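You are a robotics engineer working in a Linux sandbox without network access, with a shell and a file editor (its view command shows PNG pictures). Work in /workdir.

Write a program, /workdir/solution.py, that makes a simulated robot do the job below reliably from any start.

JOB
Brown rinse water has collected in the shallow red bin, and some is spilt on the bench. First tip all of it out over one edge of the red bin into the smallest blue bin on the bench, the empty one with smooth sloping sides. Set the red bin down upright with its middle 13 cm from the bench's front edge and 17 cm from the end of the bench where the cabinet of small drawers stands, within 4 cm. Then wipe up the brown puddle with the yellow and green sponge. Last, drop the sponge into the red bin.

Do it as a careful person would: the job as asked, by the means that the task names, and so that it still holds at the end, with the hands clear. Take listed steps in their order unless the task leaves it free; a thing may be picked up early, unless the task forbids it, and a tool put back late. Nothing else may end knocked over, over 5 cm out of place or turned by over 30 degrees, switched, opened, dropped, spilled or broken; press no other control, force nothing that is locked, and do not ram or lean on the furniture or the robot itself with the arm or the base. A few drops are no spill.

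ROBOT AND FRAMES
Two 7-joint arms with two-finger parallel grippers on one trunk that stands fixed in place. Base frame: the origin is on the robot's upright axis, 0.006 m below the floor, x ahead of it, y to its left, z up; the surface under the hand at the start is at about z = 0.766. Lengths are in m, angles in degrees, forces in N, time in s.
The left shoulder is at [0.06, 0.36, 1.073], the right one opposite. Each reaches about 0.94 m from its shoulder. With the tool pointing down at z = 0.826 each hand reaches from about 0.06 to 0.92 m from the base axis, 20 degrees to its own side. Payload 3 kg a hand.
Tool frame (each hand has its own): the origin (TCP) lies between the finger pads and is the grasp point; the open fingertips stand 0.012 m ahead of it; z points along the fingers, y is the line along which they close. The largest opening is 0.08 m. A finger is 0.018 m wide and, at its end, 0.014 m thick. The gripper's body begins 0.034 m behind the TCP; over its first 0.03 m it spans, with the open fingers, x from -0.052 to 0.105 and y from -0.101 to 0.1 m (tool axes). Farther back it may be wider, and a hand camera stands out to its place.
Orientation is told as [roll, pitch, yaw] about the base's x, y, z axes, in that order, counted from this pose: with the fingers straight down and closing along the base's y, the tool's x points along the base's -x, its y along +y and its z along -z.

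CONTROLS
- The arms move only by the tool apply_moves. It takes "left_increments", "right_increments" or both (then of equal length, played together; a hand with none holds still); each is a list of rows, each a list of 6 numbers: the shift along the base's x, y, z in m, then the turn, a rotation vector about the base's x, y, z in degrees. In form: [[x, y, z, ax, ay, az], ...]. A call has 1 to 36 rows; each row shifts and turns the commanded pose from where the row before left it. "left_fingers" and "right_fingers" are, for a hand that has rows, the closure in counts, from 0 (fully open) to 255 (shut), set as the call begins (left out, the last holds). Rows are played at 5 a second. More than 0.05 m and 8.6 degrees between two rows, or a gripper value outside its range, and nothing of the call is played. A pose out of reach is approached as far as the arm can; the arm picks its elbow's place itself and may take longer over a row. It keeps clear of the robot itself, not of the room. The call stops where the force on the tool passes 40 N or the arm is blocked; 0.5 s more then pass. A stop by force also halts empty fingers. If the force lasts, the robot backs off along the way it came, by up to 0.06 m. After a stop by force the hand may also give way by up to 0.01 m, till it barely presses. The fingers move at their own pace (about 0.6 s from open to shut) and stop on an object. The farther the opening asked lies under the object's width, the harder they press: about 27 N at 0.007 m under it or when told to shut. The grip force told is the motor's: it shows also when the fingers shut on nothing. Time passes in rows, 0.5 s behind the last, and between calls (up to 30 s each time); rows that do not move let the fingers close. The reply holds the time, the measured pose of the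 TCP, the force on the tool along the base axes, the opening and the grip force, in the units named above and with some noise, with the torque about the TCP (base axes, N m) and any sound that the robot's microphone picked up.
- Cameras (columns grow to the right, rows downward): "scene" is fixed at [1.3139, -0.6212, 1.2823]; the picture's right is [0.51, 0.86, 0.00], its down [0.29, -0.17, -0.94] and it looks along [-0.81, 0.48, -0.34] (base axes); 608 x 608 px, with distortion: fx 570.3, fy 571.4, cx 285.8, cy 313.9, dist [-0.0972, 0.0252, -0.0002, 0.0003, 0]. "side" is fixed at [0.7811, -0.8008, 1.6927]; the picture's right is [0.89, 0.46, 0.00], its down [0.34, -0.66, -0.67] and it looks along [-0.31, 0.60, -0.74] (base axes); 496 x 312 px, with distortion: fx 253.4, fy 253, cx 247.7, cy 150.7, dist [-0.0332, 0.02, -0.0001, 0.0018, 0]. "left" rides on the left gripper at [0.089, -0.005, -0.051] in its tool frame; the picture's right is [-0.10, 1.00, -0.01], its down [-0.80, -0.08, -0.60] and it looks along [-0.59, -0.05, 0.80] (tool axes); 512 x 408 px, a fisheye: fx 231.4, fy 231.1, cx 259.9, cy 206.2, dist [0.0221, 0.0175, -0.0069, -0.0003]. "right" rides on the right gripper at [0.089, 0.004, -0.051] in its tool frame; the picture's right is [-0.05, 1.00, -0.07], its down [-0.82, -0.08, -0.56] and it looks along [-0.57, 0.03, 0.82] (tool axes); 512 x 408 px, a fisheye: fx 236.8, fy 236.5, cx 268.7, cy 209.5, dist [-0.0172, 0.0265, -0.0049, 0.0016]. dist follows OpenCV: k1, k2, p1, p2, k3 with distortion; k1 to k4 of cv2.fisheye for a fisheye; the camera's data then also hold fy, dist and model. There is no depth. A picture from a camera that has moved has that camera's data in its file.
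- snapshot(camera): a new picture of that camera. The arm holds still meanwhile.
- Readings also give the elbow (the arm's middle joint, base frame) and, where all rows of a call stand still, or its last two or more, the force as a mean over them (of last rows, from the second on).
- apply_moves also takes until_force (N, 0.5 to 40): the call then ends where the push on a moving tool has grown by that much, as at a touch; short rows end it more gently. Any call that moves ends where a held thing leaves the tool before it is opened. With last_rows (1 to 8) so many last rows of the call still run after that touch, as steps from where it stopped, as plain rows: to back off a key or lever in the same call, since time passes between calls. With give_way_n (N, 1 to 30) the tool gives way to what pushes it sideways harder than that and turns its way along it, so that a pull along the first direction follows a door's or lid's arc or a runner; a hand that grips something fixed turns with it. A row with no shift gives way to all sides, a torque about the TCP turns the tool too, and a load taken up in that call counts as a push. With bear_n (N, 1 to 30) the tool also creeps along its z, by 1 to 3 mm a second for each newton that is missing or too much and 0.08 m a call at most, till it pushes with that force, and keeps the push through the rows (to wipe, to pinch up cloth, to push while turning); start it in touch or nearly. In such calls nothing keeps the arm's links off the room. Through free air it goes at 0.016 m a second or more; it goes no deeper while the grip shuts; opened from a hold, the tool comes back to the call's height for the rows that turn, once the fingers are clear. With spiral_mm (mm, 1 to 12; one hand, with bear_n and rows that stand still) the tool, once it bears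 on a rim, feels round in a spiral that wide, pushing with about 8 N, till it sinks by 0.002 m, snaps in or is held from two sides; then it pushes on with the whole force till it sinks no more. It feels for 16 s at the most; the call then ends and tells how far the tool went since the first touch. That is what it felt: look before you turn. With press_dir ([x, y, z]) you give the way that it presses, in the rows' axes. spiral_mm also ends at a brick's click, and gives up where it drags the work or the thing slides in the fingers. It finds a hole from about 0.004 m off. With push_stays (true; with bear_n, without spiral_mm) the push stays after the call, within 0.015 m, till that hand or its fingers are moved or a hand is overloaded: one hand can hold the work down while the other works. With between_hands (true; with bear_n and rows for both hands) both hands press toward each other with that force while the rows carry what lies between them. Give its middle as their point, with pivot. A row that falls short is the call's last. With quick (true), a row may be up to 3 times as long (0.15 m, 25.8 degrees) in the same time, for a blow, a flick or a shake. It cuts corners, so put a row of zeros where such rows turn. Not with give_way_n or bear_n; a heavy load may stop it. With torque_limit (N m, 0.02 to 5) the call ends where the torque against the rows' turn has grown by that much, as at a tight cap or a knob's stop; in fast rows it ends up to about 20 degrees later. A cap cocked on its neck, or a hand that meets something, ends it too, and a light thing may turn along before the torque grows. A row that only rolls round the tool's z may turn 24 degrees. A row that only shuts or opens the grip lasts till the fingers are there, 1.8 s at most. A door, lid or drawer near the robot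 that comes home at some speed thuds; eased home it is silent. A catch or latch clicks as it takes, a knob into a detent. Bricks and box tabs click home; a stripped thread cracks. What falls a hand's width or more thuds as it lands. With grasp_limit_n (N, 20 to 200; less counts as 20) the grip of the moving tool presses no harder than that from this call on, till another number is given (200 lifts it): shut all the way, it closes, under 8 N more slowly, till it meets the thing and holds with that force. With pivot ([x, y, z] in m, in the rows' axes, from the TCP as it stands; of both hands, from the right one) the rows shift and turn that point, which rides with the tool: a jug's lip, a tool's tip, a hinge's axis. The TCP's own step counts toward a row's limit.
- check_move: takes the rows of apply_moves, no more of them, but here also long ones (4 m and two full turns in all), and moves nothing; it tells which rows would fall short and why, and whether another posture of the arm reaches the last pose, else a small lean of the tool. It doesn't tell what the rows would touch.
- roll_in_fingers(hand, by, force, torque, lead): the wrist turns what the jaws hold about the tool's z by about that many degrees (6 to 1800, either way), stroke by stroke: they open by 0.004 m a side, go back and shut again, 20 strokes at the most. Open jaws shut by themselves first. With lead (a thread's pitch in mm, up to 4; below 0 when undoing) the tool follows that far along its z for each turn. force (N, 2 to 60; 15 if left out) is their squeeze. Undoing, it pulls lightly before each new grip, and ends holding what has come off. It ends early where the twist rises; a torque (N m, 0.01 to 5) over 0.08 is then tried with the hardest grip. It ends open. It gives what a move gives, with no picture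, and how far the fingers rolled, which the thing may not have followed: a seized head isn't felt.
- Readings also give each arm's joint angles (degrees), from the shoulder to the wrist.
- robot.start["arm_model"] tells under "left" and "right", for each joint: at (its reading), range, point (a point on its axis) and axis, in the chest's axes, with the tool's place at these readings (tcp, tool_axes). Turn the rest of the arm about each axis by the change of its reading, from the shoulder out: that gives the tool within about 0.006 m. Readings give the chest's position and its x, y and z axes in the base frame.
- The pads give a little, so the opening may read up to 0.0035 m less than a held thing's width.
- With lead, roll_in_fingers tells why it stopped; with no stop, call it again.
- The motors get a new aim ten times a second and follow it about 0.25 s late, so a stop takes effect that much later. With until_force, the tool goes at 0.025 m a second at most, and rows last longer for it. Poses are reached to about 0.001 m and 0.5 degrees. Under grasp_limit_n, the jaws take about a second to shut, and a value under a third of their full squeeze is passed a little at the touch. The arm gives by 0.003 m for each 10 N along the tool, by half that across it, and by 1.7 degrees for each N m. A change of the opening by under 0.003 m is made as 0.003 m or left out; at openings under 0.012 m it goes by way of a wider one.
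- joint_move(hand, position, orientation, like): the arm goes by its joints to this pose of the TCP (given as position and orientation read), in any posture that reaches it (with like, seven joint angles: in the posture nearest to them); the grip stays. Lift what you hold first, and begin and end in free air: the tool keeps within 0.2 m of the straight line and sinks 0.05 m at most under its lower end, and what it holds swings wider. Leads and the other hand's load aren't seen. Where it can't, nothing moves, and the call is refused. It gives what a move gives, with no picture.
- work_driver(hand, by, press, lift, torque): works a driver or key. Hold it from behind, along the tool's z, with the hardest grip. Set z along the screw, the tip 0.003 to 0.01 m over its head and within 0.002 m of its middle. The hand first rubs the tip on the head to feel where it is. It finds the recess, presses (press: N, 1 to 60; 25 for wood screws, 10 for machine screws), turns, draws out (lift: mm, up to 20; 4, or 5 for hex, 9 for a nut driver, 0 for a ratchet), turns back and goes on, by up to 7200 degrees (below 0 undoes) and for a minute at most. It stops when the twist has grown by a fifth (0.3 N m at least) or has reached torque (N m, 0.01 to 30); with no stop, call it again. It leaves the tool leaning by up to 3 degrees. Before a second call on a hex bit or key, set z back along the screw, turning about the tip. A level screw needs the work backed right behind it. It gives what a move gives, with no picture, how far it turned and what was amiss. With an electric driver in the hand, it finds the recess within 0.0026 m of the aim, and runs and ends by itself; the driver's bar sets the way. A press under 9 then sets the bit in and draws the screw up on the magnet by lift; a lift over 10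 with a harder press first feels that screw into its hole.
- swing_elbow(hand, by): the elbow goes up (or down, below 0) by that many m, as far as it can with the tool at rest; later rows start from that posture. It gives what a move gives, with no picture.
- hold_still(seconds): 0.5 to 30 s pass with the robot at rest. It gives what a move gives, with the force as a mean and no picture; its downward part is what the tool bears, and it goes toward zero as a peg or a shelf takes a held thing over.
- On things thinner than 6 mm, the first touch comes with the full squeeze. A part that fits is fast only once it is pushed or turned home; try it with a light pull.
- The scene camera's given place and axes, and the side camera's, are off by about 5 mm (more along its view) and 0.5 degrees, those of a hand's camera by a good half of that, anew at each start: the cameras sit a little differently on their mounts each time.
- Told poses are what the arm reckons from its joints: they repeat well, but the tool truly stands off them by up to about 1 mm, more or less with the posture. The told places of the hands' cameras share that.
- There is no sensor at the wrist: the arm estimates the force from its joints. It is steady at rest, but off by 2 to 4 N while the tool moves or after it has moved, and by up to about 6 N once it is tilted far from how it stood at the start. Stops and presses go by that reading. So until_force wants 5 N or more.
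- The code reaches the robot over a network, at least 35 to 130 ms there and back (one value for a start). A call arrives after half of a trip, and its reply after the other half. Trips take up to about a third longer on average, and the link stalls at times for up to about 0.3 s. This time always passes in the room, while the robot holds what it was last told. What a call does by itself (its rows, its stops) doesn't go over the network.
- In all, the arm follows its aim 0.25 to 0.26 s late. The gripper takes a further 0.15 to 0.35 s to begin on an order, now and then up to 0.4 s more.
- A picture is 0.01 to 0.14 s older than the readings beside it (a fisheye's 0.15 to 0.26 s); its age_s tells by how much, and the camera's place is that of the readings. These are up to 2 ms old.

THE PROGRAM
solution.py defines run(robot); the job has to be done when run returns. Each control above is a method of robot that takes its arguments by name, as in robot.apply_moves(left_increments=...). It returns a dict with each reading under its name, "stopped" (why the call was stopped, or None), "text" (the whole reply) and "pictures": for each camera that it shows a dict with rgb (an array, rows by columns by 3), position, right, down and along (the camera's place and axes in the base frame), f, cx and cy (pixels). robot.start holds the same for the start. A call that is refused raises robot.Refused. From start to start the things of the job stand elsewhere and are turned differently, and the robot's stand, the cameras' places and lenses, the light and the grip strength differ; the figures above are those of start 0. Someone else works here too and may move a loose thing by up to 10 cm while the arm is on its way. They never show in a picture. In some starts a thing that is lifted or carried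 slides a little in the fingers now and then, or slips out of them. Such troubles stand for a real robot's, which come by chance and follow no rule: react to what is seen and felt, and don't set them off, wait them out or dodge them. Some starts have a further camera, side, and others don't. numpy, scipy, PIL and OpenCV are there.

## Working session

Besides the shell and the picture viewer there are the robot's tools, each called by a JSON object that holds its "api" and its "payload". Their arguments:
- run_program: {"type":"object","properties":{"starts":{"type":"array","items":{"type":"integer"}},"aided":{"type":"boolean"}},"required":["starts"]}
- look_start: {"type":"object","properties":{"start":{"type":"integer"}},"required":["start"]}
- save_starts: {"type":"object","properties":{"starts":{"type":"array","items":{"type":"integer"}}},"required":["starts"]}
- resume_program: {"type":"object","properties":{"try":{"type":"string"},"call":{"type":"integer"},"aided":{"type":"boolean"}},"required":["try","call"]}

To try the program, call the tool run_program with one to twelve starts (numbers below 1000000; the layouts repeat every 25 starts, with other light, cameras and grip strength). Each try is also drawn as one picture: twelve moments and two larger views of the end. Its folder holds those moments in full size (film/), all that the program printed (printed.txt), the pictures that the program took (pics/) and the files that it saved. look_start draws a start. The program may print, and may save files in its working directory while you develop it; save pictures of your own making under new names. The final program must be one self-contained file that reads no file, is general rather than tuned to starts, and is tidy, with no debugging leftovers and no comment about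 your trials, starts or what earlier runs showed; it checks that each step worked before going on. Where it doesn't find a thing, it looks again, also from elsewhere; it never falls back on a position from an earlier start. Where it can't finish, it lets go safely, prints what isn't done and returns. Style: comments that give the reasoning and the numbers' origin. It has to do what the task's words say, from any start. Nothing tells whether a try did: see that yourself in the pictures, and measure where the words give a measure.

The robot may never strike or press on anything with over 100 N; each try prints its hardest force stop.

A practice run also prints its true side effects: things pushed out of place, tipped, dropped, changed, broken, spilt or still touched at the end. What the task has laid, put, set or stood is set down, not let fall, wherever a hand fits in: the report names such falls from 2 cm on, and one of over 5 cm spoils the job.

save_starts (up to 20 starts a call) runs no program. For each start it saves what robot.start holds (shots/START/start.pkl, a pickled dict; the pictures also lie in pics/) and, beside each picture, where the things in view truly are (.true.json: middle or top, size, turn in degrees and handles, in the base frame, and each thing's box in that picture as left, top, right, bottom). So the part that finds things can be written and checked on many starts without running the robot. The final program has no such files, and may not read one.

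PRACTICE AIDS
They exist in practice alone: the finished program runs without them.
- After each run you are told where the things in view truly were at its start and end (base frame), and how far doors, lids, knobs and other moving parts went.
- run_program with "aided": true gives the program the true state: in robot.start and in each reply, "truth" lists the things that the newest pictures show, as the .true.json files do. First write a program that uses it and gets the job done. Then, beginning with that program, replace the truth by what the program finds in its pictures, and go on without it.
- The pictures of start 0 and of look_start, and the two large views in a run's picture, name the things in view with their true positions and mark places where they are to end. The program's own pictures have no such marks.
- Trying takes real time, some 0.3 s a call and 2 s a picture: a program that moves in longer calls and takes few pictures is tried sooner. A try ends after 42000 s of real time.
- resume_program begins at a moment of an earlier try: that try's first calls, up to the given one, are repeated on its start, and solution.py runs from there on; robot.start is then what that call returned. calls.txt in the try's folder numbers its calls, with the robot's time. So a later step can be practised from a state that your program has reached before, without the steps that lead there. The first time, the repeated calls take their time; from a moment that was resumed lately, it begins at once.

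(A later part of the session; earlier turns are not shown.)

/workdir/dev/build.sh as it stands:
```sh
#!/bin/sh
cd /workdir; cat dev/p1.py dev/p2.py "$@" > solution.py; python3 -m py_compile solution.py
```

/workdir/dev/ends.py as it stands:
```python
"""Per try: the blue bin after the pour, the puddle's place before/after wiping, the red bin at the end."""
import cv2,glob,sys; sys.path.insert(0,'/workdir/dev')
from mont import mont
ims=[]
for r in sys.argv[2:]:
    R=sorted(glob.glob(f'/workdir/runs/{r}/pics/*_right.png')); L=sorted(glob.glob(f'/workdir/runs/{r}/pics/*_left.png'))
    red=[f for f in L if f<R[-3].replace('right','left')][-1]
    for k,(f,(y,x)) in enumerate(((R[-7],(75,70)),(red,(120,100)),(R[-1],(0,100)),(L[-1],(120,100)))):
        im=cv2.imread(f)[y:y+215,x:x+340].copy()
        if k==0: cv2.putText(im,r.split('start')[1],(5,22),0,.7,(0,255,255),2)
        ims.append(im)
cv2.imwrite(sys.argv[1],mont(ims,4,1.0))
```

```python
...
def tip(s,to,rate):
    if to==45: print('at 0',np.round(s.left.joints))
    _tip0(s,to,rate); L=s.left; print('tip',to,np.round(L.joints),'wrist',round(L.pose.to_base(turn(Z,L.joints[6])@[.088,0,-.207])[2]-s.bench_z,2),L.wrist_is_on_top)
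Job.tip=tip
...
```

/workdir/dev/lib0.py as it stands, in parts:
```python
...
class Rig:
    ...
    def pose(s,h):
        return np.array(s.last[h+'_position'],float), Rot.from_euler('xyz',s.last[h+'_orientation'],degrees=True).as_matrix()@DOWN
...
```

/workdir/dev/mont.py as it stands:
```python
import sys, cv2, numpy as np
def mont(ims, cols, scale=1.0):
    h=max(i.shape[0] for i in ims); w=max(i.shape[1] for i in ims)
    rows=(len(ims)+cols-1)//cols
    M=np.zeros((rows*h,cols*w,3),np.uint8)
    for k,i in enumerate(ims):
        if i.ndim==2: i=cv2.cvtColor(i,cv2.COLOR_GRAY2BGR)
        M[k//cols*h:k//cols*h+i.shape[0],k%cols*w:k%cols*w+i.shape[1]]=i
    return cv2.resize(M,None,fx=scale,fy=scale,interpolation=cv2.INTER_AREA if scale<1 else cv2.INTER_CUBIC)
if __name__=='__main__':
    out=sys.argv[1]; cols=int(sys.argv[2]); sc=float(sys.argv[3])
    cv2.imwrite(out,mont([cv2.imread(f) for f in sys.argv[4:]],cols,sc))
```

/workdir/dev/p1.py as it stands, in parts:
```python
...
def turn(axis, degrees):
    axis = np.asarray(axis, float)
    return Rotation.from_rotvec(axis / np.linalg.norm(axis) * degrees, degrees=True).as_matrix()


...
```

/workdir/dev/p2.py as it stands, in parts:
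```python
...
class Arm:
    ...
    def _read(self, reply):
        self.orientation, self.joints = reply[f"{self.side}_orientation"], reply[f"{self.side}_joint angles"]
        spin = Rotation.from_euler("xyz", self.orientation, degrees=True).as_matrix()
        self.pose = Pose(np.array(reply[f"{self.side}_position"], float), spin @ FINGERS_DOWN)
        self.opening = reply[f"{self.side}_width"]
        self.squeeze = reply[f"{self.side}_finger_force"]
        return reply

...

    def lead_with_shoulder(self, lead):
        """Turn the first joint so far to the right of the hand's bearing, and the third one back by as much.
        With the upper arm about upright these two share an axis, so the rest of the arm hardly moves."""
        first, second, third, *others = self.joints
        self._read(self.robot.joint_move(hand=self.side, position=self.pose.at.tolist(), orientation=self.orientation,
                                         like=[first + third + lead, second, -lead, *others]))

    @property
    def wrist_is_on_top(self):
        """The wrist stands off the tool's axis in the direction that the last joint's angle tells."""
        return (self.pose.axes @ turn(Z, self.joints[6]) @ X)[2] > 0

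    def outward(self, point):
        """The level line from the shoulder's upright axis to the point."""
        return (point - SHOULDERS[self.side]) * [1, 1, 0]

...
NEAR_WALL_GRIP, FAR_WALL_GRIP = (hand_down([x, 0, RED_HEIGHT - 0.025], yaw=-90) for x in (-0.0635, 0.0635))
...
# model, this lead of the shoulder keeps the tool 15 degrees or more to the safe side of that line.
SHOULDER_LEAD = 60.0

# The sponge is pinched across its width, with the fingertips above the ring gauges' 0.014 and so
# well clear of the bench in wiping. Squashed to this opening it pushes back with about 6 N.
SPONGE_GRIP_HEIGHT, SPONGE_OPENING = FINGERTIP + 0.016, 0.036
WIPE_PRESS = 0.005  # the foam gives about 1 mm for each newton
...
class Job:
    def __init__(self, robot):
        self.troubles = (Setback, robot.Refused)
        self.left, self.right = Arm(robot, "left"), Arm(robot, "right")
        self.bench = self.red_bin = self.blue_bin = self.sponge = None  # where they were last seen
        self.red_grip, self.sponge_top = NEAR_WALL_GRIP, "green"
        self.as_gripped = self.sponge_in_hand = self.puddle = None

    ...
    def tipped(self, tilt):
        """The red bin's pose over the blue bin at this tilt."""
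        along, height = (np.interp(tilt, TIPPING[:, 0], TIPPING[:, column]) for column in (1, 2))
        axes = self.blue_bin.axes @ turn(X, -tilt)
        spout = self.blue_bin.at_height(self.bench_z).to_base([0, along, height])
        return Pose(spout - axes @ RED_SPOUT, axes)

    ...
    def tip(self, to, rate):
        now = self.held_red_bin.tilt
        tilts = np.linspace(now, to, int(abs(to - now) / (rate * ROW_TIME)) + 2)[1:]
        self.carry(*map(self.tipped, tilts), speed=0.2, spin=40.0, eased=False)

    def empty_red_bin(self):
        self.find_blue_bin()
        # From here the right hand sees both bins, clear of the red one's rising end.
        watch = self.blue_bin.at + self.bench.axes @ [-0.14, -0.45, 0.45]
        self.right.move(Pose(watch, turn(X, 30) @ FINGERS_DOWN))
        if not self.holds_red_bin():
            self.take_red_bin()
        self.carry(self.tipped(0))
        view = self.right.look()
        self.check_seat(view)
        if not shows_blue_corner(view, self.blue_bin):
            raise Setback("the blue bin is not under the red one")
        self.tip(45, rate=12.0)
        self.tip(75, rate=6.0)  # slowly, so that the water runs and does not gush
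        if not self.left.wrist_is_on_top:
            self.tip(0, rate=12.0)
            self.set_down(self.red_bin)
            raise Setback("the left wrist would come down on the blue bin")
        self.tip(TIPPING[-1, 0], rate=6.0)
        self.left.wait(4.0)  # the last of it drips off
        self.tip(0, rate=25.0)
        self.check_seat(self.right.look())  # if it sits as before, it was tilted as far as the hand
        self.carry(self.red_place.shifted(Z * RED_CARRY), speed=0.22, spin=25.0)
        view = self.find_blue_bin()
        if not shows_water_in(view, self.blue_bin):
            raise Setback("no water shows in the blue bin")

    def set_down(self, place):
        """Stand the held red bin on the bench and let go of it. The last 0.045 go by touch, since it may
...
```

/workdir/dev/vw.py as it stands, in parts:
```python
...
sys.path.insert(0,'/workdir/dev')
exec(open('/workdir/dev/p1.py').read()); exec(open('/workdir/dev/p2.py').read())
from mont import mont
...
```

```bash
cd /workdir; python3 - <<'EOF'
s=open('dev/p2.py').read()
old=s[s.index("    def lead_with_shoulder"):s.index("    def outward(self")]
new='''    def lead_with_shoulder(self, lead):
        """Turn the first joint so far to the right of the hand's bearing, and the third one back by as much.
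        With the upper arm about upright these two share an axis, so the rest of the arm hardly moves. Exactly
        upright is a singular posture, which the robot may keep; it is then asked again a little farther out."""
        first, second, third, *others = self.joints
        like = [first + third + lead, second, -lead, *others]
        for ahead in (0.0, 0.02, 0.02):
            self._read(self.robot.joint_move(hand=self.side, position=(self.pose.at + X * ahead).tolist(),
                                             orientation=self.orientation, like=like))
            if self.joints[2] < -0.7 * lead:
                break

'''
s=s.replace(old,new)
s=s.replace('''SHOULDER_LEAD = 60.0
''','''SHOULDER_LEAD = 60.0
# By the same model, the sixth joint reads over 29 at a tilt of 75 on the safe side, and near or below 0 on the
# other. Turning the red bin to the right then helps; up to 20 degrees the stream stays in the blue bin's mouth.
SAFE_WRIST_BEND, MOST_SKEW = 20.0, 20.0
''')
s=s.replace('''        self.red_grip, self.sponge_top = NEAR_WALL_GRIP, "green"
''','''        self.red_grip, self.pouring_skew, self.sponge_top = NEAR_WALL_GRIP, 0.0, "green"
''')
s=s.replace("axes = self.blue_bin.axes @ turn(X, -tilt)","axes = self.blue_bin.axes @ turn(Z, -self.pouring_skew) @ turn(X, -tilt)")
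s=s.replace('''        if not self.left.wrist_is_on_top:
            self.tip(0, rate=12.0)
            self.set_down(self.red_bin)
''','''        if self.left.joints[5] < SAFE_WRIST_BEND:
            self.tip(0, rate=12.0)
            self.pouring_skew = min(self.pouring_skew + MOST_SKEW / 2, MOST_SKEW)
''')
open('dev/p2.py','w').write(s)
g=open('dev/ghost.py').read().replace(",L.wrist_is_on_top)",")"); open('dev/ghost.py','w').write(g)
EOF
diff <(cat dev/p1.py dev/p2.py) dev/clean_v3.py; awk 'length>120' dev/p1.py dev/p2.py
python3 dev/ends.py /tmp/a.png 044_start7000 044_start7001 044_start7002 044_start7003 044_start7004 044_start7005; python3 dev/ends.py /tmp/b.png 044_start7006 044_start7007 044_start7010 044_start7022 044_start7023
```

```text
647,648c647
<         With the upper arm about upright these two share an axis, so the rest of the arm hardly moves. Exactly
<         upright is a singular posture, which the robot may keep; it is then asked again a little farther out."""
---
>         With the upper arm about upright these two share an axis, so the rest of the arm hardly moves."""
650,655c649,655
<         like = [first + third + lead, second, -lead, *others]
<         for ahead in (0.0, 0.02, 0.02):
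<             self._read(self.robot.joint_move(hand=self.side, position=(self.pose.at + X * ahead).tolist(),
<                                              orientation=self.orientation, like=like))
<             if self.joints[2] < -0.7 * lead:
<                 break
---
>         self._read(self.robot.joint_move(hand=self.side, position=self.pose.at.tolist(), orientation=self.orientation,
>                                          like=[first + third + lead, second, -lead, *others]))
> 
>     @property
>     def wrist_is_on_top(self):
>         """The wrist stands off the tool's axis in the direction that the last joint's angle tells."""
>         return (self.pose.axes @ turn(Z, self.joints[6]) @ X)[2] > 0
704,706d703
< # By the same model, the sixth joint reads over 29 at a tilt of 75 on the safe side, and near or below 0 on the
< # other. Turning the red bin to the right then helps; up to 20 degrees the stream stays in the blue bin's mouth.
< SAFE_WRIST_BEND, MOST_SKEW = 20.0, 20.0
721c718
<         self.red_grip, self.pouring_skew, self.sponge_top = NEAR_WALL_GRIP, 0.0, "green"
---
>         self.red_grip, self.sponge_top = NEAR_WALL_GRIP, "green"
886c883
<         axes = self.blue_bin.axes @ turn(Z, -self.pouring_skew) @ turn(X, -tilt)
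---
>         axes = self.blue_bin.axes @ turn(X, -tilt)
913c910
<         if self.left.joints[5] < SAFE_WRIST_BEND:
---
>         if not self.left.wrist_is_on_top:
915c912
<             self.pouring_skew = min(self.pouring_skew + MOST_SKEW / 2, MOST_SKEW)
---
>             self.set_down(self.red_bin)
```

View /tmp/a.png

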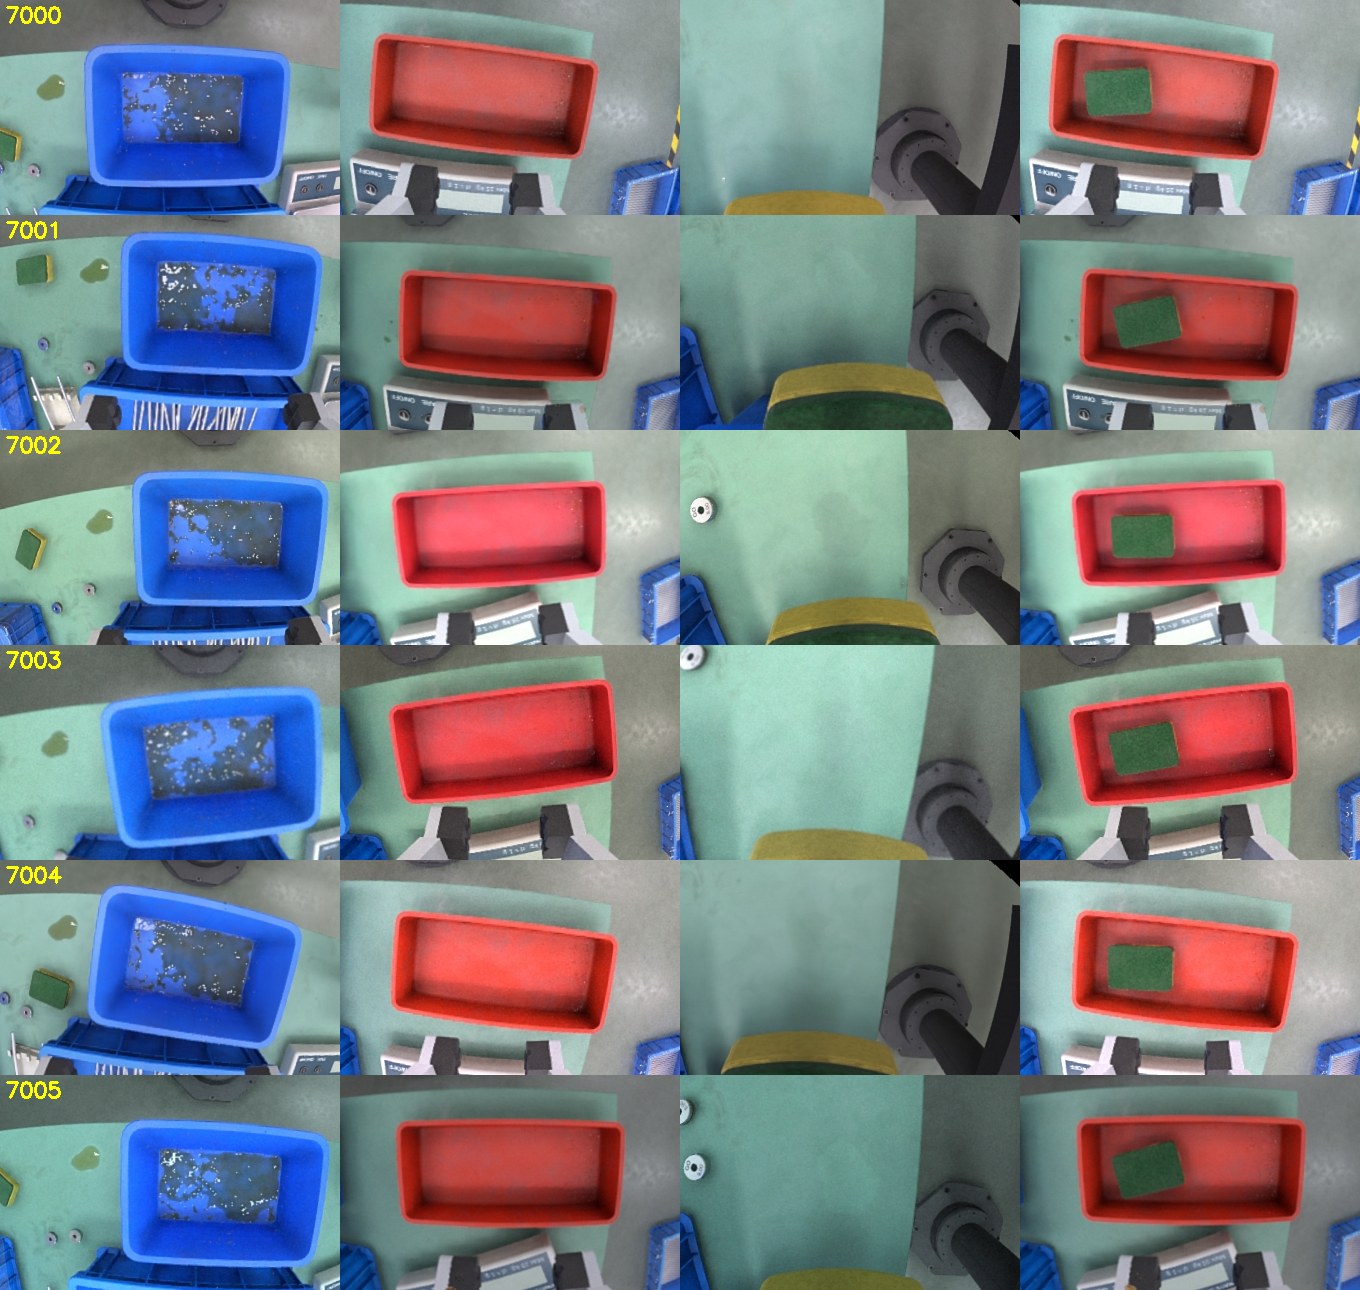

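View /tmp/b.png

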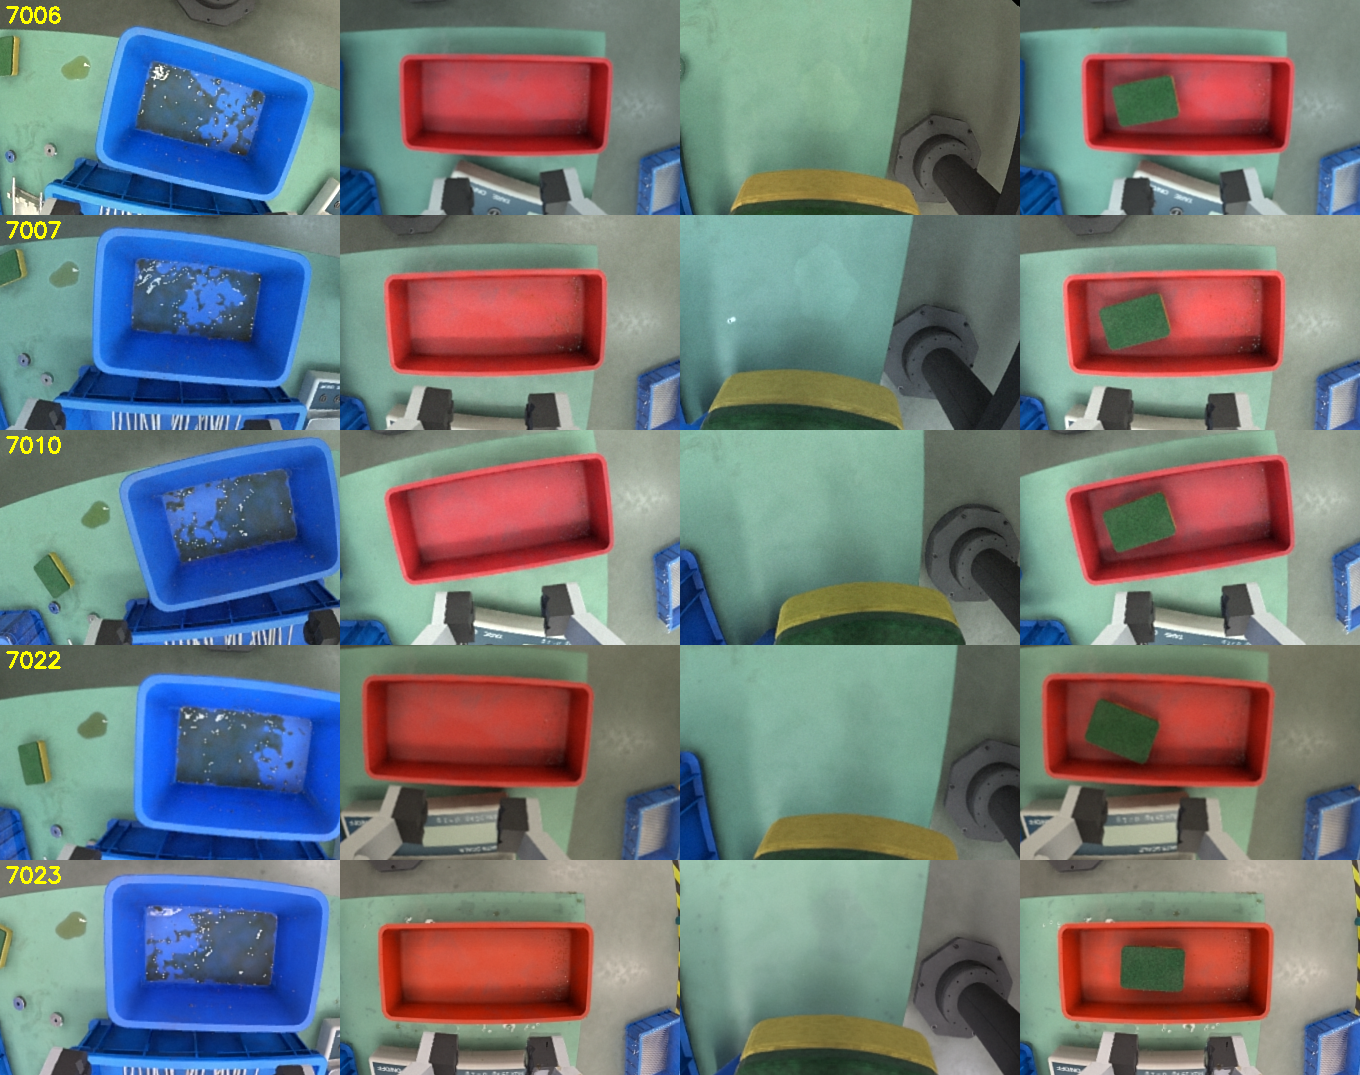

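```bash
cd /workdir; for r in runs/025_* runs/031_* runs/040_* runs/043_*; do [ -f $r/log.txt ] && echo $r $(grep "empty>tip l" $r/log.txt | sed -n 2p | sed 's/.* q //'); done; sed -n 1,140p dev/p1.py
```

```text
runs/025_start100 [-24, 71, 85, 123, 22, -5, -97]
runs/025_start105 [-31, 69, 88, 126, 37, -1, -110]
runs/025_start126 [-28, 71, 87, 127, 23, -4, -98]
runs/025_start127 [-28, 68, 82, 117, 28, 10, -104]
runs/025_start128 [-22, -64, 76, 164, 147, 81, -110] EXTRA {'stops so far': '1, the hardest at 40 N'}
runs/025_start129 [-21, 71, 84, 120, 21, 1, -98]
runs/025_start131 [-22, 70, 82, 114, 16, 11, -94]
runs/025_start132 [-34, 71, 91, 129, 52, -4, -126]
runs/025_start136 [-36, 69, 87, 125, 28, -1, -102]
runs/025_start137 [-33, 73, 90, 134, 26, -9, -102]
runs/025_start84 [-26, 70, 85, 121, 24, -2, -98]
runs/025_start85 [-34, 74, 84, 128, 10, -12, -88]
runs/031_start128 [40, -5, -6, 144, 117, 50, -143]
runs/031_start303 [28, -5, 7, 144, 118, 50, -143]
runs/040_start128
runs/040_start132
runs/040_start15
runs/040_start17
runs/040_start20
runs/040_start85
runs/043_start148
runs/043_start17
runs/043_start203
runs/043_start22
runs/043_start353
"""Tip the red bin's water into the small blue bin, set the red bin down, wipe up, bin the sponge.

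The left hand works with the red bin and the right one with the sponge. Everything is found
with the two hand cameras: they are the best calibrated ones and can be taken close.
Lengths are in m, angles in degrees and forces in N, in the base frame unless said otherwise.
"""
import re
from dataclasses import dataclass

import cv2
import numpy as np
from scipy import ndimage
from scipy.optimize import least_squares
from scipy.spatial.transform import Rotation

X, Y, Z = np.eye(3)
FINGERS_DOWN = np.diag([-1.0, 1.0, -1.0])  # the tool's axes at orientation [0, 0, 0]

# The red bin's place, from the job's words.
FROM_FRONT, FROM_END, PLACE_TOLERANCE = 0.13, 0.17, 0.04

# The things' outer shapes as stacks of rounded rectangles, measured on the things themselves.
# A row is (height, half width along the thing's x, half length along its y, corner radius).
RED_BIN = np.array([[0.003, 0.0614, 0.1416, 0.008],
                    [0.069, 0.0686, 0.1478, 0.016],
                    [0.075, 0.0686, 0.1478, 0.016]])
BLUE_BIN = np.array([[0.003, 0.076, 0.130, 0.012],
                     [0.060, 0.090, 0.145, 0.012],
                     [0.115, 0.117, 0.169, 0.028],
                     [0.130, 0.117, 0.169, 0.028]])
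SPONGE = np.array([[0.001, 0.032, 0.047, 0.008],
                   [0.031, 0.032, 0.047, 0.008]])
# Its upper layer: the green scourer, 0.007 thick, or the yellow foam if it lies on its back.
SPONGE_TOPS = {"green": SPONGE + [[0.023, 0, 0, 0], [0, 0, 0, 0]],
               "yellow": SPONGE + [[0.007, 0, 0, 0], [0, 0, 0, 0]]}
RED_HEIGHT, BLUE_HEIGHT, SPONGE_HEIGHT = RED_BIN[-1, 0], BLUE_BIN[-1, 0], SPONGE[-1, 0]
CRATE_HEIGHT = 0.17  # the two big crates, with the liner in one of them
CRATE_BULGE = 0.022  # by which that liner stands out over the crate's foot

# The robot, from its data sheet.
SHOULDERS = {"left": np.array([0.06, 0.36, 1.073]), "right": np.array([0.06, -0.36, 1.073])}
FOLDED_REACH = 0.29  # the elbow's range lets a hand at bench level no nearer to its shoulder's axis
FULL_OPENING = 0.08
FINGERTIP = 0.012  # ahead of the TCP
PALM = 0.034  # behind the TCP
WRIST_BEHIND, WRIST_ASIDE = 0.207, 0.088  # the wrist's centre: behind the TCP, and off the tool's axis
OPEN_FINGERTIPS = np.array([[x, y, FINGERTIP] for x in (-0.01, 0.01) for y in (-0.055, 0.055)])
# Round the underside of the palm, with the camera's stalk on one side and a block on the other.
HAND_OUTLINE = np.array([[x, side * y, -PALM] for side in (1, -1) for x, y in (
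    (0.105, 0.02), (0.075, 0.02), (0.045, 0.025), (0.032, 0.05), (0.032, 0.075), (0.03, 0.102), (0, 0.102),
    (-0.03, 0.102), (-0.032, 0.075), (-0.032, 0.05), (-0.052, 0.025), (-0.052, 0))])


class Setback(Exception):
    """A step did not work out; the text says what was seen or felt."""


# ------------------------------------------------------------------------------------ geometry

def turn(axis, degrees):
    axis = np.asarray(axis, float)
    return Rotation.from_rotvec(axis / np.linalg.norm(axis) * degrees, degrees=True).as_matrix()


def box_distance(points, half, radius=0.0):
    """Signed distance of 2-d points from a rounded rectangle about the origin."""
    over = np.abs(points) - half + np.expand_dims(radius, -1)
    return np.linalg.norm(np.maximum(over, 0), axis=-1) + np.minimum(over.max(-1), 0) - radius


def grid(xs, ys, z=0.0):
    x, y = np.meshgrid(xs, ys, indexing="ij")
    return np.stack([x, y, np.full(x.shape, z)], -1)


@dataclass
class Pose:
    """A frame. A thing's origin is the middle of its foot; the bench's is its front corner at the
    cabinet's end, with x toward the back and y off that end."""
    at: np.ndarray
    axes: np.ndarray

    def to_base(self, points):
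        return self.at + np.asarray(points) @ self.axes.T

    def to_local(self, points):
        return (np.asarray(points) - self.at) @ self.axes

    def __matmul__(self, other):
        return Pose(self.to_base(other.at), self.axes @ other.axes)

    def inverse(self):
        return Pose(-self.at @ self.axes, self.axes.T)

    def shifted(self, by):
        return Pose(self.at + by, self.axes)

    def at_height(self, z):
        return self.shifted(Z * (z - self.at[2]))

    def step_to(self, other):
        """Shift and rotation vector that lead to the other pose, as one row of apply_moves."""
        spin = Rotation.from_matrix(other.axes @ self.axes.T).as_rotvec(degrees=True)
        return np.r_[other.at - self.at, spin]

    @property
    def yaw(self):
        return np.degrees(np.arctan2(-self.axes[0, 1], self.axes[1, 1]))

    @property
    def tilt(self):
        return np.degrees(np.arccos(np.clip(self.axes[2, 2], -1, 1)))


def upright(at, yaw=0.0):
    return Pose(np.array(at, float), turn(Z, yaw))


def hand_down(at, yaw=0.0, pitch=0.0):
    """The tool pointing down; a positive pitch brings its camera's view nearer to the vertical."""
    return Pose(np.array(at, float), turn(Z, yaw) @ turn(Y, pitch) @ FINGERS_DOWN)


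def apart(a, b):
    return np.linalg.norm(a.at[:2] - b.at[:2])


# -------------------------------------------------------------------------------------- seeing

BENCH_TINT = (-0.25, -0.1)  # its redness and blueness in white light


def sample(image, pixels):
    if image.dtype == bool:
        return sample(image.astype(np.float32), pixels) > 0.5
    return cv2.remap(image, pixels.astype(np.float32), None, cv2.INTER_LINEAR)


def blobs(mask, least):
    """The mask's connected parts of at least so many cells, holes filled, the largest first."""
```

```bash
cd /workdir; sed -i 's/the left wrist would come down on the blue bin/the left wrist might come down on the blue bin/' dev/p2.py; sh dev/build.sh dev/dbg.py dev/ghost.py
```

```text
(no output)
```

{"api": "run_program", "payload": {"starts": [7020,4053,158,181,321,314,900002,316], "aided": true}}

```text
start 7020: the program ran to its end; ended at 98 s after 44 calls; force stops 0; side effects: sponge was laid on the spill, not wiped over it; picture: runs/047_start7020/film.png
truly, at the start (base frame, m): red reject bin middle [0.585, 0.38, 0.805], turned 94.0 degrees; small blue parts bin middle [0.599, -0.007, 0.832], turned -77.0 degrees; packing bench front top [0.619, -0.41, 0.767], turned -90.0 degrees; sponge middle [0.646, -0.46, 0.783]; tare key middle [0.745, 0.298, 0.831], slid to -0.0 (shut 0.0, open 0.002); scale power key middle [0.742, 0.252, 0.831], slid to -0.0 (shut 0.0, open 0.002)
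truly, at the end (base frame, m): red reject bin middle [0.585, 0.38, 0.805], turned 94.0 degrees; small blue parts bin middle [0.599, -0.007, 0.832], turned -77.0 degrees; packing bench front top [0.619, -0.41, 0.767], turned -90.0 degrees; sponge middle [0.646, -0.46, 0.783]; tare key middle [0.745, 0.298, 0.831], slid to -0.0 (shut 0.0, open 0.002); scale power key middle [0.742, 0.252, 0.831], slid to -0.0 (shut 0.0, open 0.002); parts scale middle [0.85, 0.342, 0.812], turned -94.0 degrees
truly, parts that move: tare key slides from 0 (shut) to 2 (open) mm: -0 at the start, -0 to -0 on the way, -0 at the end; scale power key slides from 0 (shut) to 2 (open) mm: -0 at the start, -0 to -0 on the way, -0 at the end
lead [-6 -0 -2 126 0 54 -94] [48 5 -56 123 5 54 -97] [0.02 -0 0 -0.192 -0.115 0]
at 0 [66 35 -28 85 17 64 -42]
tip 45 [52 25 -8 104 67 26 -86] wrist 0.39
tip 75 [38 16 -1 117 118 44 -138] wrist 0.39
tip 106.0 [28 16 -3 133 131 86 -156] wrist 0.3
tip 0 [65 34 -26 85 16 64 -41] wrist 0.43
down [40 17 -42 138 22 31 -110]
aside [17 14 -69 92 29 103 -53]
The job is done.

start 4053: the program ran to its end; ended at 95 s after 43 calls; force stops 0; side effects: sponge was laid on the spill, not wiped over it; picture: runs/047_start4053/film.png
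truly, at the start (base frame, m): red reject bin middle [0.374, 0.473, 0.806], turned -75.0 degrees; small blue parts bin middle [0.37, 0.061, 0.834], turned -79.0 degrees; packing bench front top [0.42, -0.339, 0.769], turned -85.0 degrees; sponge middle [0.404, -0.5, 0.785]; tare key middle [0.547, 0.386, 0.833], slid to -0.0 (shut 0.0, open 0.002); scale power key middle [0.558, 0.341, 0.833], slid to -0.0 (shut 0.0, open 0.002); blue shaft crate middle [0.707, 0.016, 0.849], turned -85.0 degrees
truly, at the end (base frame, m): red reject bin middle [0.374, 0.473, 0.806], turned -75.0 degrees; small blue parts bin middle [0.37, 0.061, 0.834], turned -79.0 degrees; packing bench front top [0.42, -0.339, 0.769], turned -85.0 degrees; sponge middle [0.404, -0.5, 0.785]; tare key middle [0.547, 0.386, 0.833], slid to -0.0 (shut 0.0, open 0.002); scale power key middle [0.558, 0.341, 0.833], slid to -0.0 (shut 0.0, open 0.002); parts scale middle [0.636, 0.457, 0.814], turned -77.0 degrees
truly, parts that move: tare key slides from 0 (shut) to 2 (open) mm: -0 at the start, -0 to -0 on the way, -0 at the end; scale power key slides from 0 (shut) to 2 (open) mm: -0 at the start, -0 to -0 on the way, -0 at the end; top left parts cabinet drawer slides from 0 (shut) to 125 (open) mm: 0 at the start, 0 to 0 on the way, 0 at the end
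lead [5 -40 -33 158 -24 60 -83] [17 -46 -44 157 -34 64 -74] [0.001 0 0 0 0 0]
at 0 [63 7 -18 122 2 51 -35]
tip 45 [58 3 -9 132 79 22 -101] wrist 0.4
tip 75 [50 -6 -15 144 117 48 -144] wrist 0.39
tip 106.0 [49 -0 -32 156 121 94 -159] wrist 0.3
tip 0 [64 7 -18 122 3 51 -35] wrist 0.43
down [43 -16 -70 164 -35 26 -78]
aside [23 -22 -78 102 -6 103 -50]
The job is done.

start 158: the program ran to its end; ended at 100 s after 43 calls; force stops 0; side effects: sponge was laid on the spill, not wiped over it; picture: runs/047_start158/film.png
truly, at the start (base frame, m): red reject bin middle [0.574, 0.369, 0.794], turned -81.0 degrees; small blue parts bin middle [0.528, -0.074, 0.822], turned -88.0 degrees; packing bench front top [0.51, -0.423, 0.757], turned -93.0 degrees; sponge middle [0.456, -0.494, 0.773]; ring gauge middle [0.63, -0.371, 0.764], turned -99.0 degrees; blue shaft crate middle [0.844, -0.112, 0.837], turned -93.0 degrees; scale power key middle [0.747, 0.231, 0.821], slid to -0.0 (shut 0.0, open 0.002)
truly, at the end (base frame, m): red reject bin middle [0.574, 0.369, 0.794], turned -81.0 degrees; small blue parts bin middle [0.528, -0.074, 0.822], turned -88.0 degrees; packing bench front top [0.51, -0.423, 0.757], turned -93.0 degrees; sponge middle [0.456, -0.494, 0.773]; tare key middle [0.755, 0.277, 0.821], slid to -0.0 (shut 0.0, open 0.002); scale power key middle [0.747, 0.231, 0.821], slid to -0.0 (shut 0.0, open 0.002); parts scale middle [0.864, 0.309, 0.802], turned -100.0 degrees
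truly, parts that move: scale power key slides from 0 (shut) to 2 (open) mm: -0 at the start, -0 to -0 on the way, -0 at the end; tare key slides from 0 (shut) to 2 (open) mm: -0 at the start, -0 to -0 on the way, -0 at the end
lead [-1 -2 -5 130 -0 52 -86] [45 -2 -50 130 -3 52 -85] [0 -0 -0 -0.016 0.099 0]
at 0 [73 31 -24 90 14 62 -43]
tip 45 [56 23 -2 107 69 26 -91] wrist 0.39
tip 75 [42 15 3 120 116 47 -139] wrist 0.39
tip 106.0 [32 17 1 134 128 88 -156] wrist 0.3
tip 0 [71 31 -22 90 13 61 -42] wrist 0.43
down [58 9 -57 152 19 24 -109]
aside [25 6 -71 99 23 97 -49]
The job is done.

start 181: the program ran to its end; ended at 97 s after 43 calls; force stops 0; side effects: sponge was laid on the spill, not wiped over it; picture: runs/047_start181/film.png
truly, at the start (base frame, m): red reject bin middle [0.6, 0.359, 0.807], turned -89.0 degrees; small blue parts bin middle [0.587, -0.107, 0.834], turned -101.0 degrees; packing bench front top [0.55, -0.464, 0.769], turned -97.0 degrees; sponge middle [0.48, -0.585, 0.785]
truly, at the end (base frame, m): red reject bin middle [0.6, 0.359, 0.807], turned -89.0 degrees; small blue parts bin middle [0.587, -0.107, 0.834], turned -101.0 degrees; packing bench front top [0.55, -0.464, 0.769], turned -97.0 degrees; sponge middle [0.48, -0.585, 0.785]; scale power key middle [0.788, 0.261, 0.833], slid to -0.0 (shut 0.0, open 0.002); tare key middle [0.809, 0.302, 0.833], slid to -0.0 (shut 0.0, open 0.002); parts scale middle [0.923, 0.299, 0.814], turned -117.0 degrees
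truly, parts that move: tare key slides from 0 (shut) to 2 (open) mm: -0 at the start, -0 to -0 on the way, -0 at the end; scale power key slides from 0 (shut) to 2 (open) mm: -0 at the start, -0 to -0 on the way, -0 at the end
lead [-6 2 0 123 0 55 -94] [47 4 -53 123 4 55 -97] [-0 -0 0 -0.1 -0.001 -0]
at 0 [70 38 -24 79 16 67 -57]
tip 45 [55 28 -6 96 62 41 -94] wrist 0.4
tip 75 [39 23 2 108 97 57 -129] wrist 0.38
tip 106.0 [27 27 2 115 113 92 -145] wrist 0.29
tip 0 [70 37 -24 79 16 67 -56] wrist 0.43
down [38 18 -35 135 19 32 -109]
aside [18 12 -66 93 27 102 -49]
The job is done.

start 321: the program ran to its end; ended at 100 s after 44 calls; force stops 0; side effects: sponge was laid on the spill, not wiped over it; picture: runs/047_start321/film.png
truly, at the start (base frame, m): red reject bin middle [0.576, 0.376, 0.797], turned 82.0 degrees; small blue parts bin middle [0.619, -0.028, 0.824], turned -83.0 degrees; packing bench front top [0.641, -0.383, 0.759], turned -87.0 degrees; sponge middle [0.683, -0.492, 0.775]
truly, at the end (base frame, m): red reject bin middle [0.576, 0.376, 0.797], turned 82.0 degrees; small blue parts bin middle [0.619, -0.028, 0.824], turned -83.0 degrees; packing bench front top [0.641, -0.383, 0.759], turned -87.0 degrees; sponge middle [0.683, -0.492, 0.775]; tare key middle [0.832, 0.323, 0.823], slid to -0.0 (shut 0.0, open 0.002); scale power key middle [0.846, 0.28, 0.823], slid to -0.0 (shut 0.0, open 0.002); parts scale middle [0.914, 0.402, 0.804], turned -72.0 degrees
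truly, parts that move: tare key slides from 0 (shut) to 2 (open) mm: -0 at the start, -0 to -0 on the way, -0 at the end; scale power key slides from 0 (shut) to 2 (open) mm: -0 at the start, -0 to -0 on the way, -0 at the end
lead [-6 1 -1 127 0 53 -105] [48 7 -56 122 7 54 -110] [0.02 -0 -0.001 -0.099 0.014 0.1]
at 0 [66 39 -28 79 18 67 -47]
tip 45 [51 28 -7 99 67 31 -90] wrist 0.39
tip 75 [36 20 1 112 110 48 -134] wrist 0.38
tip 106.0 [24 22 1 126 125 87 -153] wrist 0.3
tip 0 [64 38 -26 79 17 66 -46] wrist 0.43
down [43 17 -46 141 25 30 -112]
aside [23 11 -74 96 26 100 -52]
The job is done.

start 314: the program ran to its end; ended at 100 s after 43 calls; force stops 0; side effects: sponge was laid on the spill, not wiped over it; picture: runs/047_start314/film.png
truly, at the start (base frame, m): red reject bin middle [0.57, 0.412, 0.803], turned 90.0 degrees; small blue parts bin middle [0.51, -0.075, 0.831], turned -102.0 degrees; packing bench front top [0.484, -0.418, 0.766], turned -97.0 degrees; sponge middle [0.517, -0.61, 0.782]; blue shaft crate middle [0.839, -0.132, 0.846], turned -97.0 degrees
truly, at the end (base frame, m): red reject bin middle [0.57, 0.412, 0.803], turned 90.0 degrees; small blue parts bin middle [0.51, -0.075, 0.831], turned -102.0 degrees; packing bench front top [0.484, -0.418, 0.766], turned -97.0 degrees; sponge middle [0.517, -0.61, 0.782]; tare key middle [0.719, 0.261, 0.83], slid to -0.0 (shut 0.0, open 0.002); scale power key middle [0.717, 0.216, 0.83], slid to -0.0 (shut 0.0, open 0.002); parts scale middle [0.824, 0.306, 0.811], turned -93.0 degrees
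truly, parts that move: tare key slides from 0 (shut) to 2 (open) mm: -0 at the start, -0 to -0 on the way, -0 at the end; scale power key slides from 0 (shut) to 2 (open) mm: -0 at the start, -0 to -0 on the way, -0 at the end
lead [-4 -2 -7 128 -1 53 -101] [42 -3 -54 128 -4 54 -99] [-0 0 0 0.1 -0 0.1]
at 0 [72 22 -18 102 8 57 -51]
tip 45 [54 16 0 114 65 35 -99] wrist 0.4
tip 75 [41 11 2 124 102 58 -136] wrist 0.38
tip 106.0 [34 17 -5 132 113 97 -150] wrist 0.3
tip 0 [71 22 -17 102 8 58 -51] wrist 0.43
down [48 10 -49 148 16 27 -112]
aside [8 17 -65 88 29 105 -57]
The job is done.

start 900002: the program ran to its end; ended at 97 s after 43 calls; force stops 0; side effects: sponge was laid on the spill, not wiped over it; picture: runs/047_start900002/film.png
truly, at the start (base frame, m): red reject bin middle [0.621, 0.373, 0.793], turned 113.0 degrees; small blue parts bin middle [0.616, -0.058, 0.82], turned -95.0 degrees; packing bench front top [0.608, -0.42, 0.755], turned -92.0 degrees; sponge middle [0.603, -0.562, 0.772]
truly, at the end (base frame, m): red reject bin middle [0.621, 0.373, 0.793], turned 113.0 degrees; small blue parts bin middle [0.616, -0.058, 0.82], turned -95.0 degrees; packing bench front top [0.608, -0.42, 0.755], turned -92.0 degrees; sponge middle [0.603, -0.562, 0.772]; tare key middle [0.824, 0.267, 0.819], slid to -0.0 (shut 0.0, open 0.002); scale power key middle [0.834, 0.223, 0.819], slid to -0.0 (shut 0.0, open 0.002); parts scale middle [0.912, 0.339, 0.8], turned -77.0 degrees
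truly, parts that move: tare key slides from 0 (shut) to 2 (open) mm: -0 at the start, -0 to -0 on the way, -0 at the end; scale power key slides from 0 (shut) to 2 (open) mm: -0 at the start, -0 to -0 on the way, -0 at the end
lead [-7 3 1 124 -0 53 -73] [50 5 -57 124 6 53 -77] [-0 0 -0 -0.184 -0.079 -0]
at 0 [68 38 -28 81 18 65 -58]
tip 45 [52 29 -8 97 65 41 -96] wrist 0.4
tip 75 [36 23 -1 109 99 58 -131] wrist 0.38
tip 106.0 [22 28 1 117 114 92 -146] wrist 0.3
tip 0 [67 38 -27 81 18 65 -57] wrist 0.43
down [36 19 -37 137 22 30 -110]
aside [10 18 -61 89 31 102 -51]
The job is done.

start 316: the program ran to its end; ended at 99 s after 43 calls; force stops 0; side effects: sponge was laid on the spill, not wiped over it; picture: runs/047_start316/film.png
truly, at the start (base frame, m): red reject bin middle [0.558, 0.401, 0.794], turned -75.0 degrees; small blue parts bin middle [0.539, -0.105, 0.822], turned -96.0 degrees; packing bench front top [0.49, -0.447, 0.757], turned -96.0 degrees; sponge middle [0.528, -0.593, 0.773]
truly, at the end (base frame, m): red reject bin middle [0.558, 0.401, 0.794], turned -75.0 degrees; small blue parts bin middle [0.539, -0.105, 0.822], turned -96.0 degrees; packing bench front top [0.49, -0.447, 0.757], turned -96.0 degrees; sponge middle [0.528, -0.593, 0.773]; tare key middle [0.807, 0.208, 0.821], slid to -0.0 (shut 0.0, open 0.002); scale power key middle [0.8, 0.162, 0.821], slid to -0.0 (shut 0.0, open 0.002)
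truly, parts that move: tare key slides from 0 (shut) to 2 (open) mm: -0 at the start, -0 to -0 on the way, -0 at the end; scale power key slides from 0 (shut) to 2 (open) mm: -0 at the start, -0 to -0 on the way, -0 at the end
lead [-3 -6 -8 134 -2 51 -85] [45 -10 -55 134 -11 52 -78] [0 -0 0 0.122 -0.072 -0.001]
at 0 [71 33 -21 87 13 63 -49]
tip 45 [54 25 0 103 65 31 -93] wrist 0.39
tip 75 [38 19 7 115 105 51 -134] wrist 0.38
tip 106.0 [26 22 7 126 119 89 -152] wrist 0.3
tip 0 [70 33 -19 87 12 63 -48] wrist 0.43
down [50 12 -47 148 19 26 -110]
aside [16 12 -71 95 26 102 -55]
The job is done.
```

```bash
cd /workdir; cat > dev/e10.py <<'EOF'

Arm.lead_with_shoulder=lambda s,l:None
Job.wipe=lambda s:None
Job.drop_sponge=lambda s:None
EOF
sh dev/build.sh dev/dbg.py dev/e10.py
```

```text
(no output)
```

{"api": "run_program", "payload": {"starts": [20], "aided": true}}

```text
start 20: the program ran to its end; ended at 232 s after 94 calls; force stops 0; side effects: sponge was laid on the spill, not wiped over it; something was spilt; picture: runs/048_start20/film.png
truly, at the start (base frame, m): red reject bin middle [0.585, 0.38, 0.788], turned 94.0 degrees; small blue parts bin middle [0.599, -0.007, 0.815], turned -77.0 degrees; packing bench front top [0.619, -0.41, 0.75], turned -90.0 degrees; sponge middle [0.646, -0.46, 0.767]; scale power key middle [0.742, 0.252, 0.814], slid to -0.0 (shut 0.0, open 0.002); tare key middle [0.745, 0.298, 0.814], slid to -0.0 (shut 0.0, open 0.002)
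truly, at the end (base frame, m): red reject bin middle [0.582, 0.407, 0.788], turned 95.0 degrees; small blue parts bin middle [0.596, -0.016, 0.815], turned -79.0 degrees; packing bench front top [0.619, -0.41, 0.75], turned -90.0 degrees; sponge middle [0.646, -0.46, 0.767]; tare key middle [0.745, 0.298, 0.814], slid to -0.0 (shut 0.0, open 0.002); scale power key middle [0.742, 0.252, 0.814], slid to -0.0 (shut 0.0, open 0.002); parts scale middle [0.85, 0.342, 0.795], turned -94.0 degrees
truly, parts that move: scale power key slides from 0 (shut) to 2 (open) mm: -0 at the start, -0 to -0 on the way, -0 at the end; tare key slides from 0 (shut) to 2 (open) mm: -0 at the start, -0 to -0 on the way, -0 at the end
Trying to tip the water into the blue bin: the left wrist might come down on the blue bin.
Trying to tip the water into the blue bin: the red bin has slid in the fingers.
Trying to tip the water into the blue bin: the left wrist might come down on the blue bin.
Trying to tip the water into the blue bin: the red bin has slid in the fingers.
Not done: tip the water into the blue bin; set the red bin down at its place; wipe up the puddle; drop the sponge into the red bin; see that the red bin is still at its place.
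```

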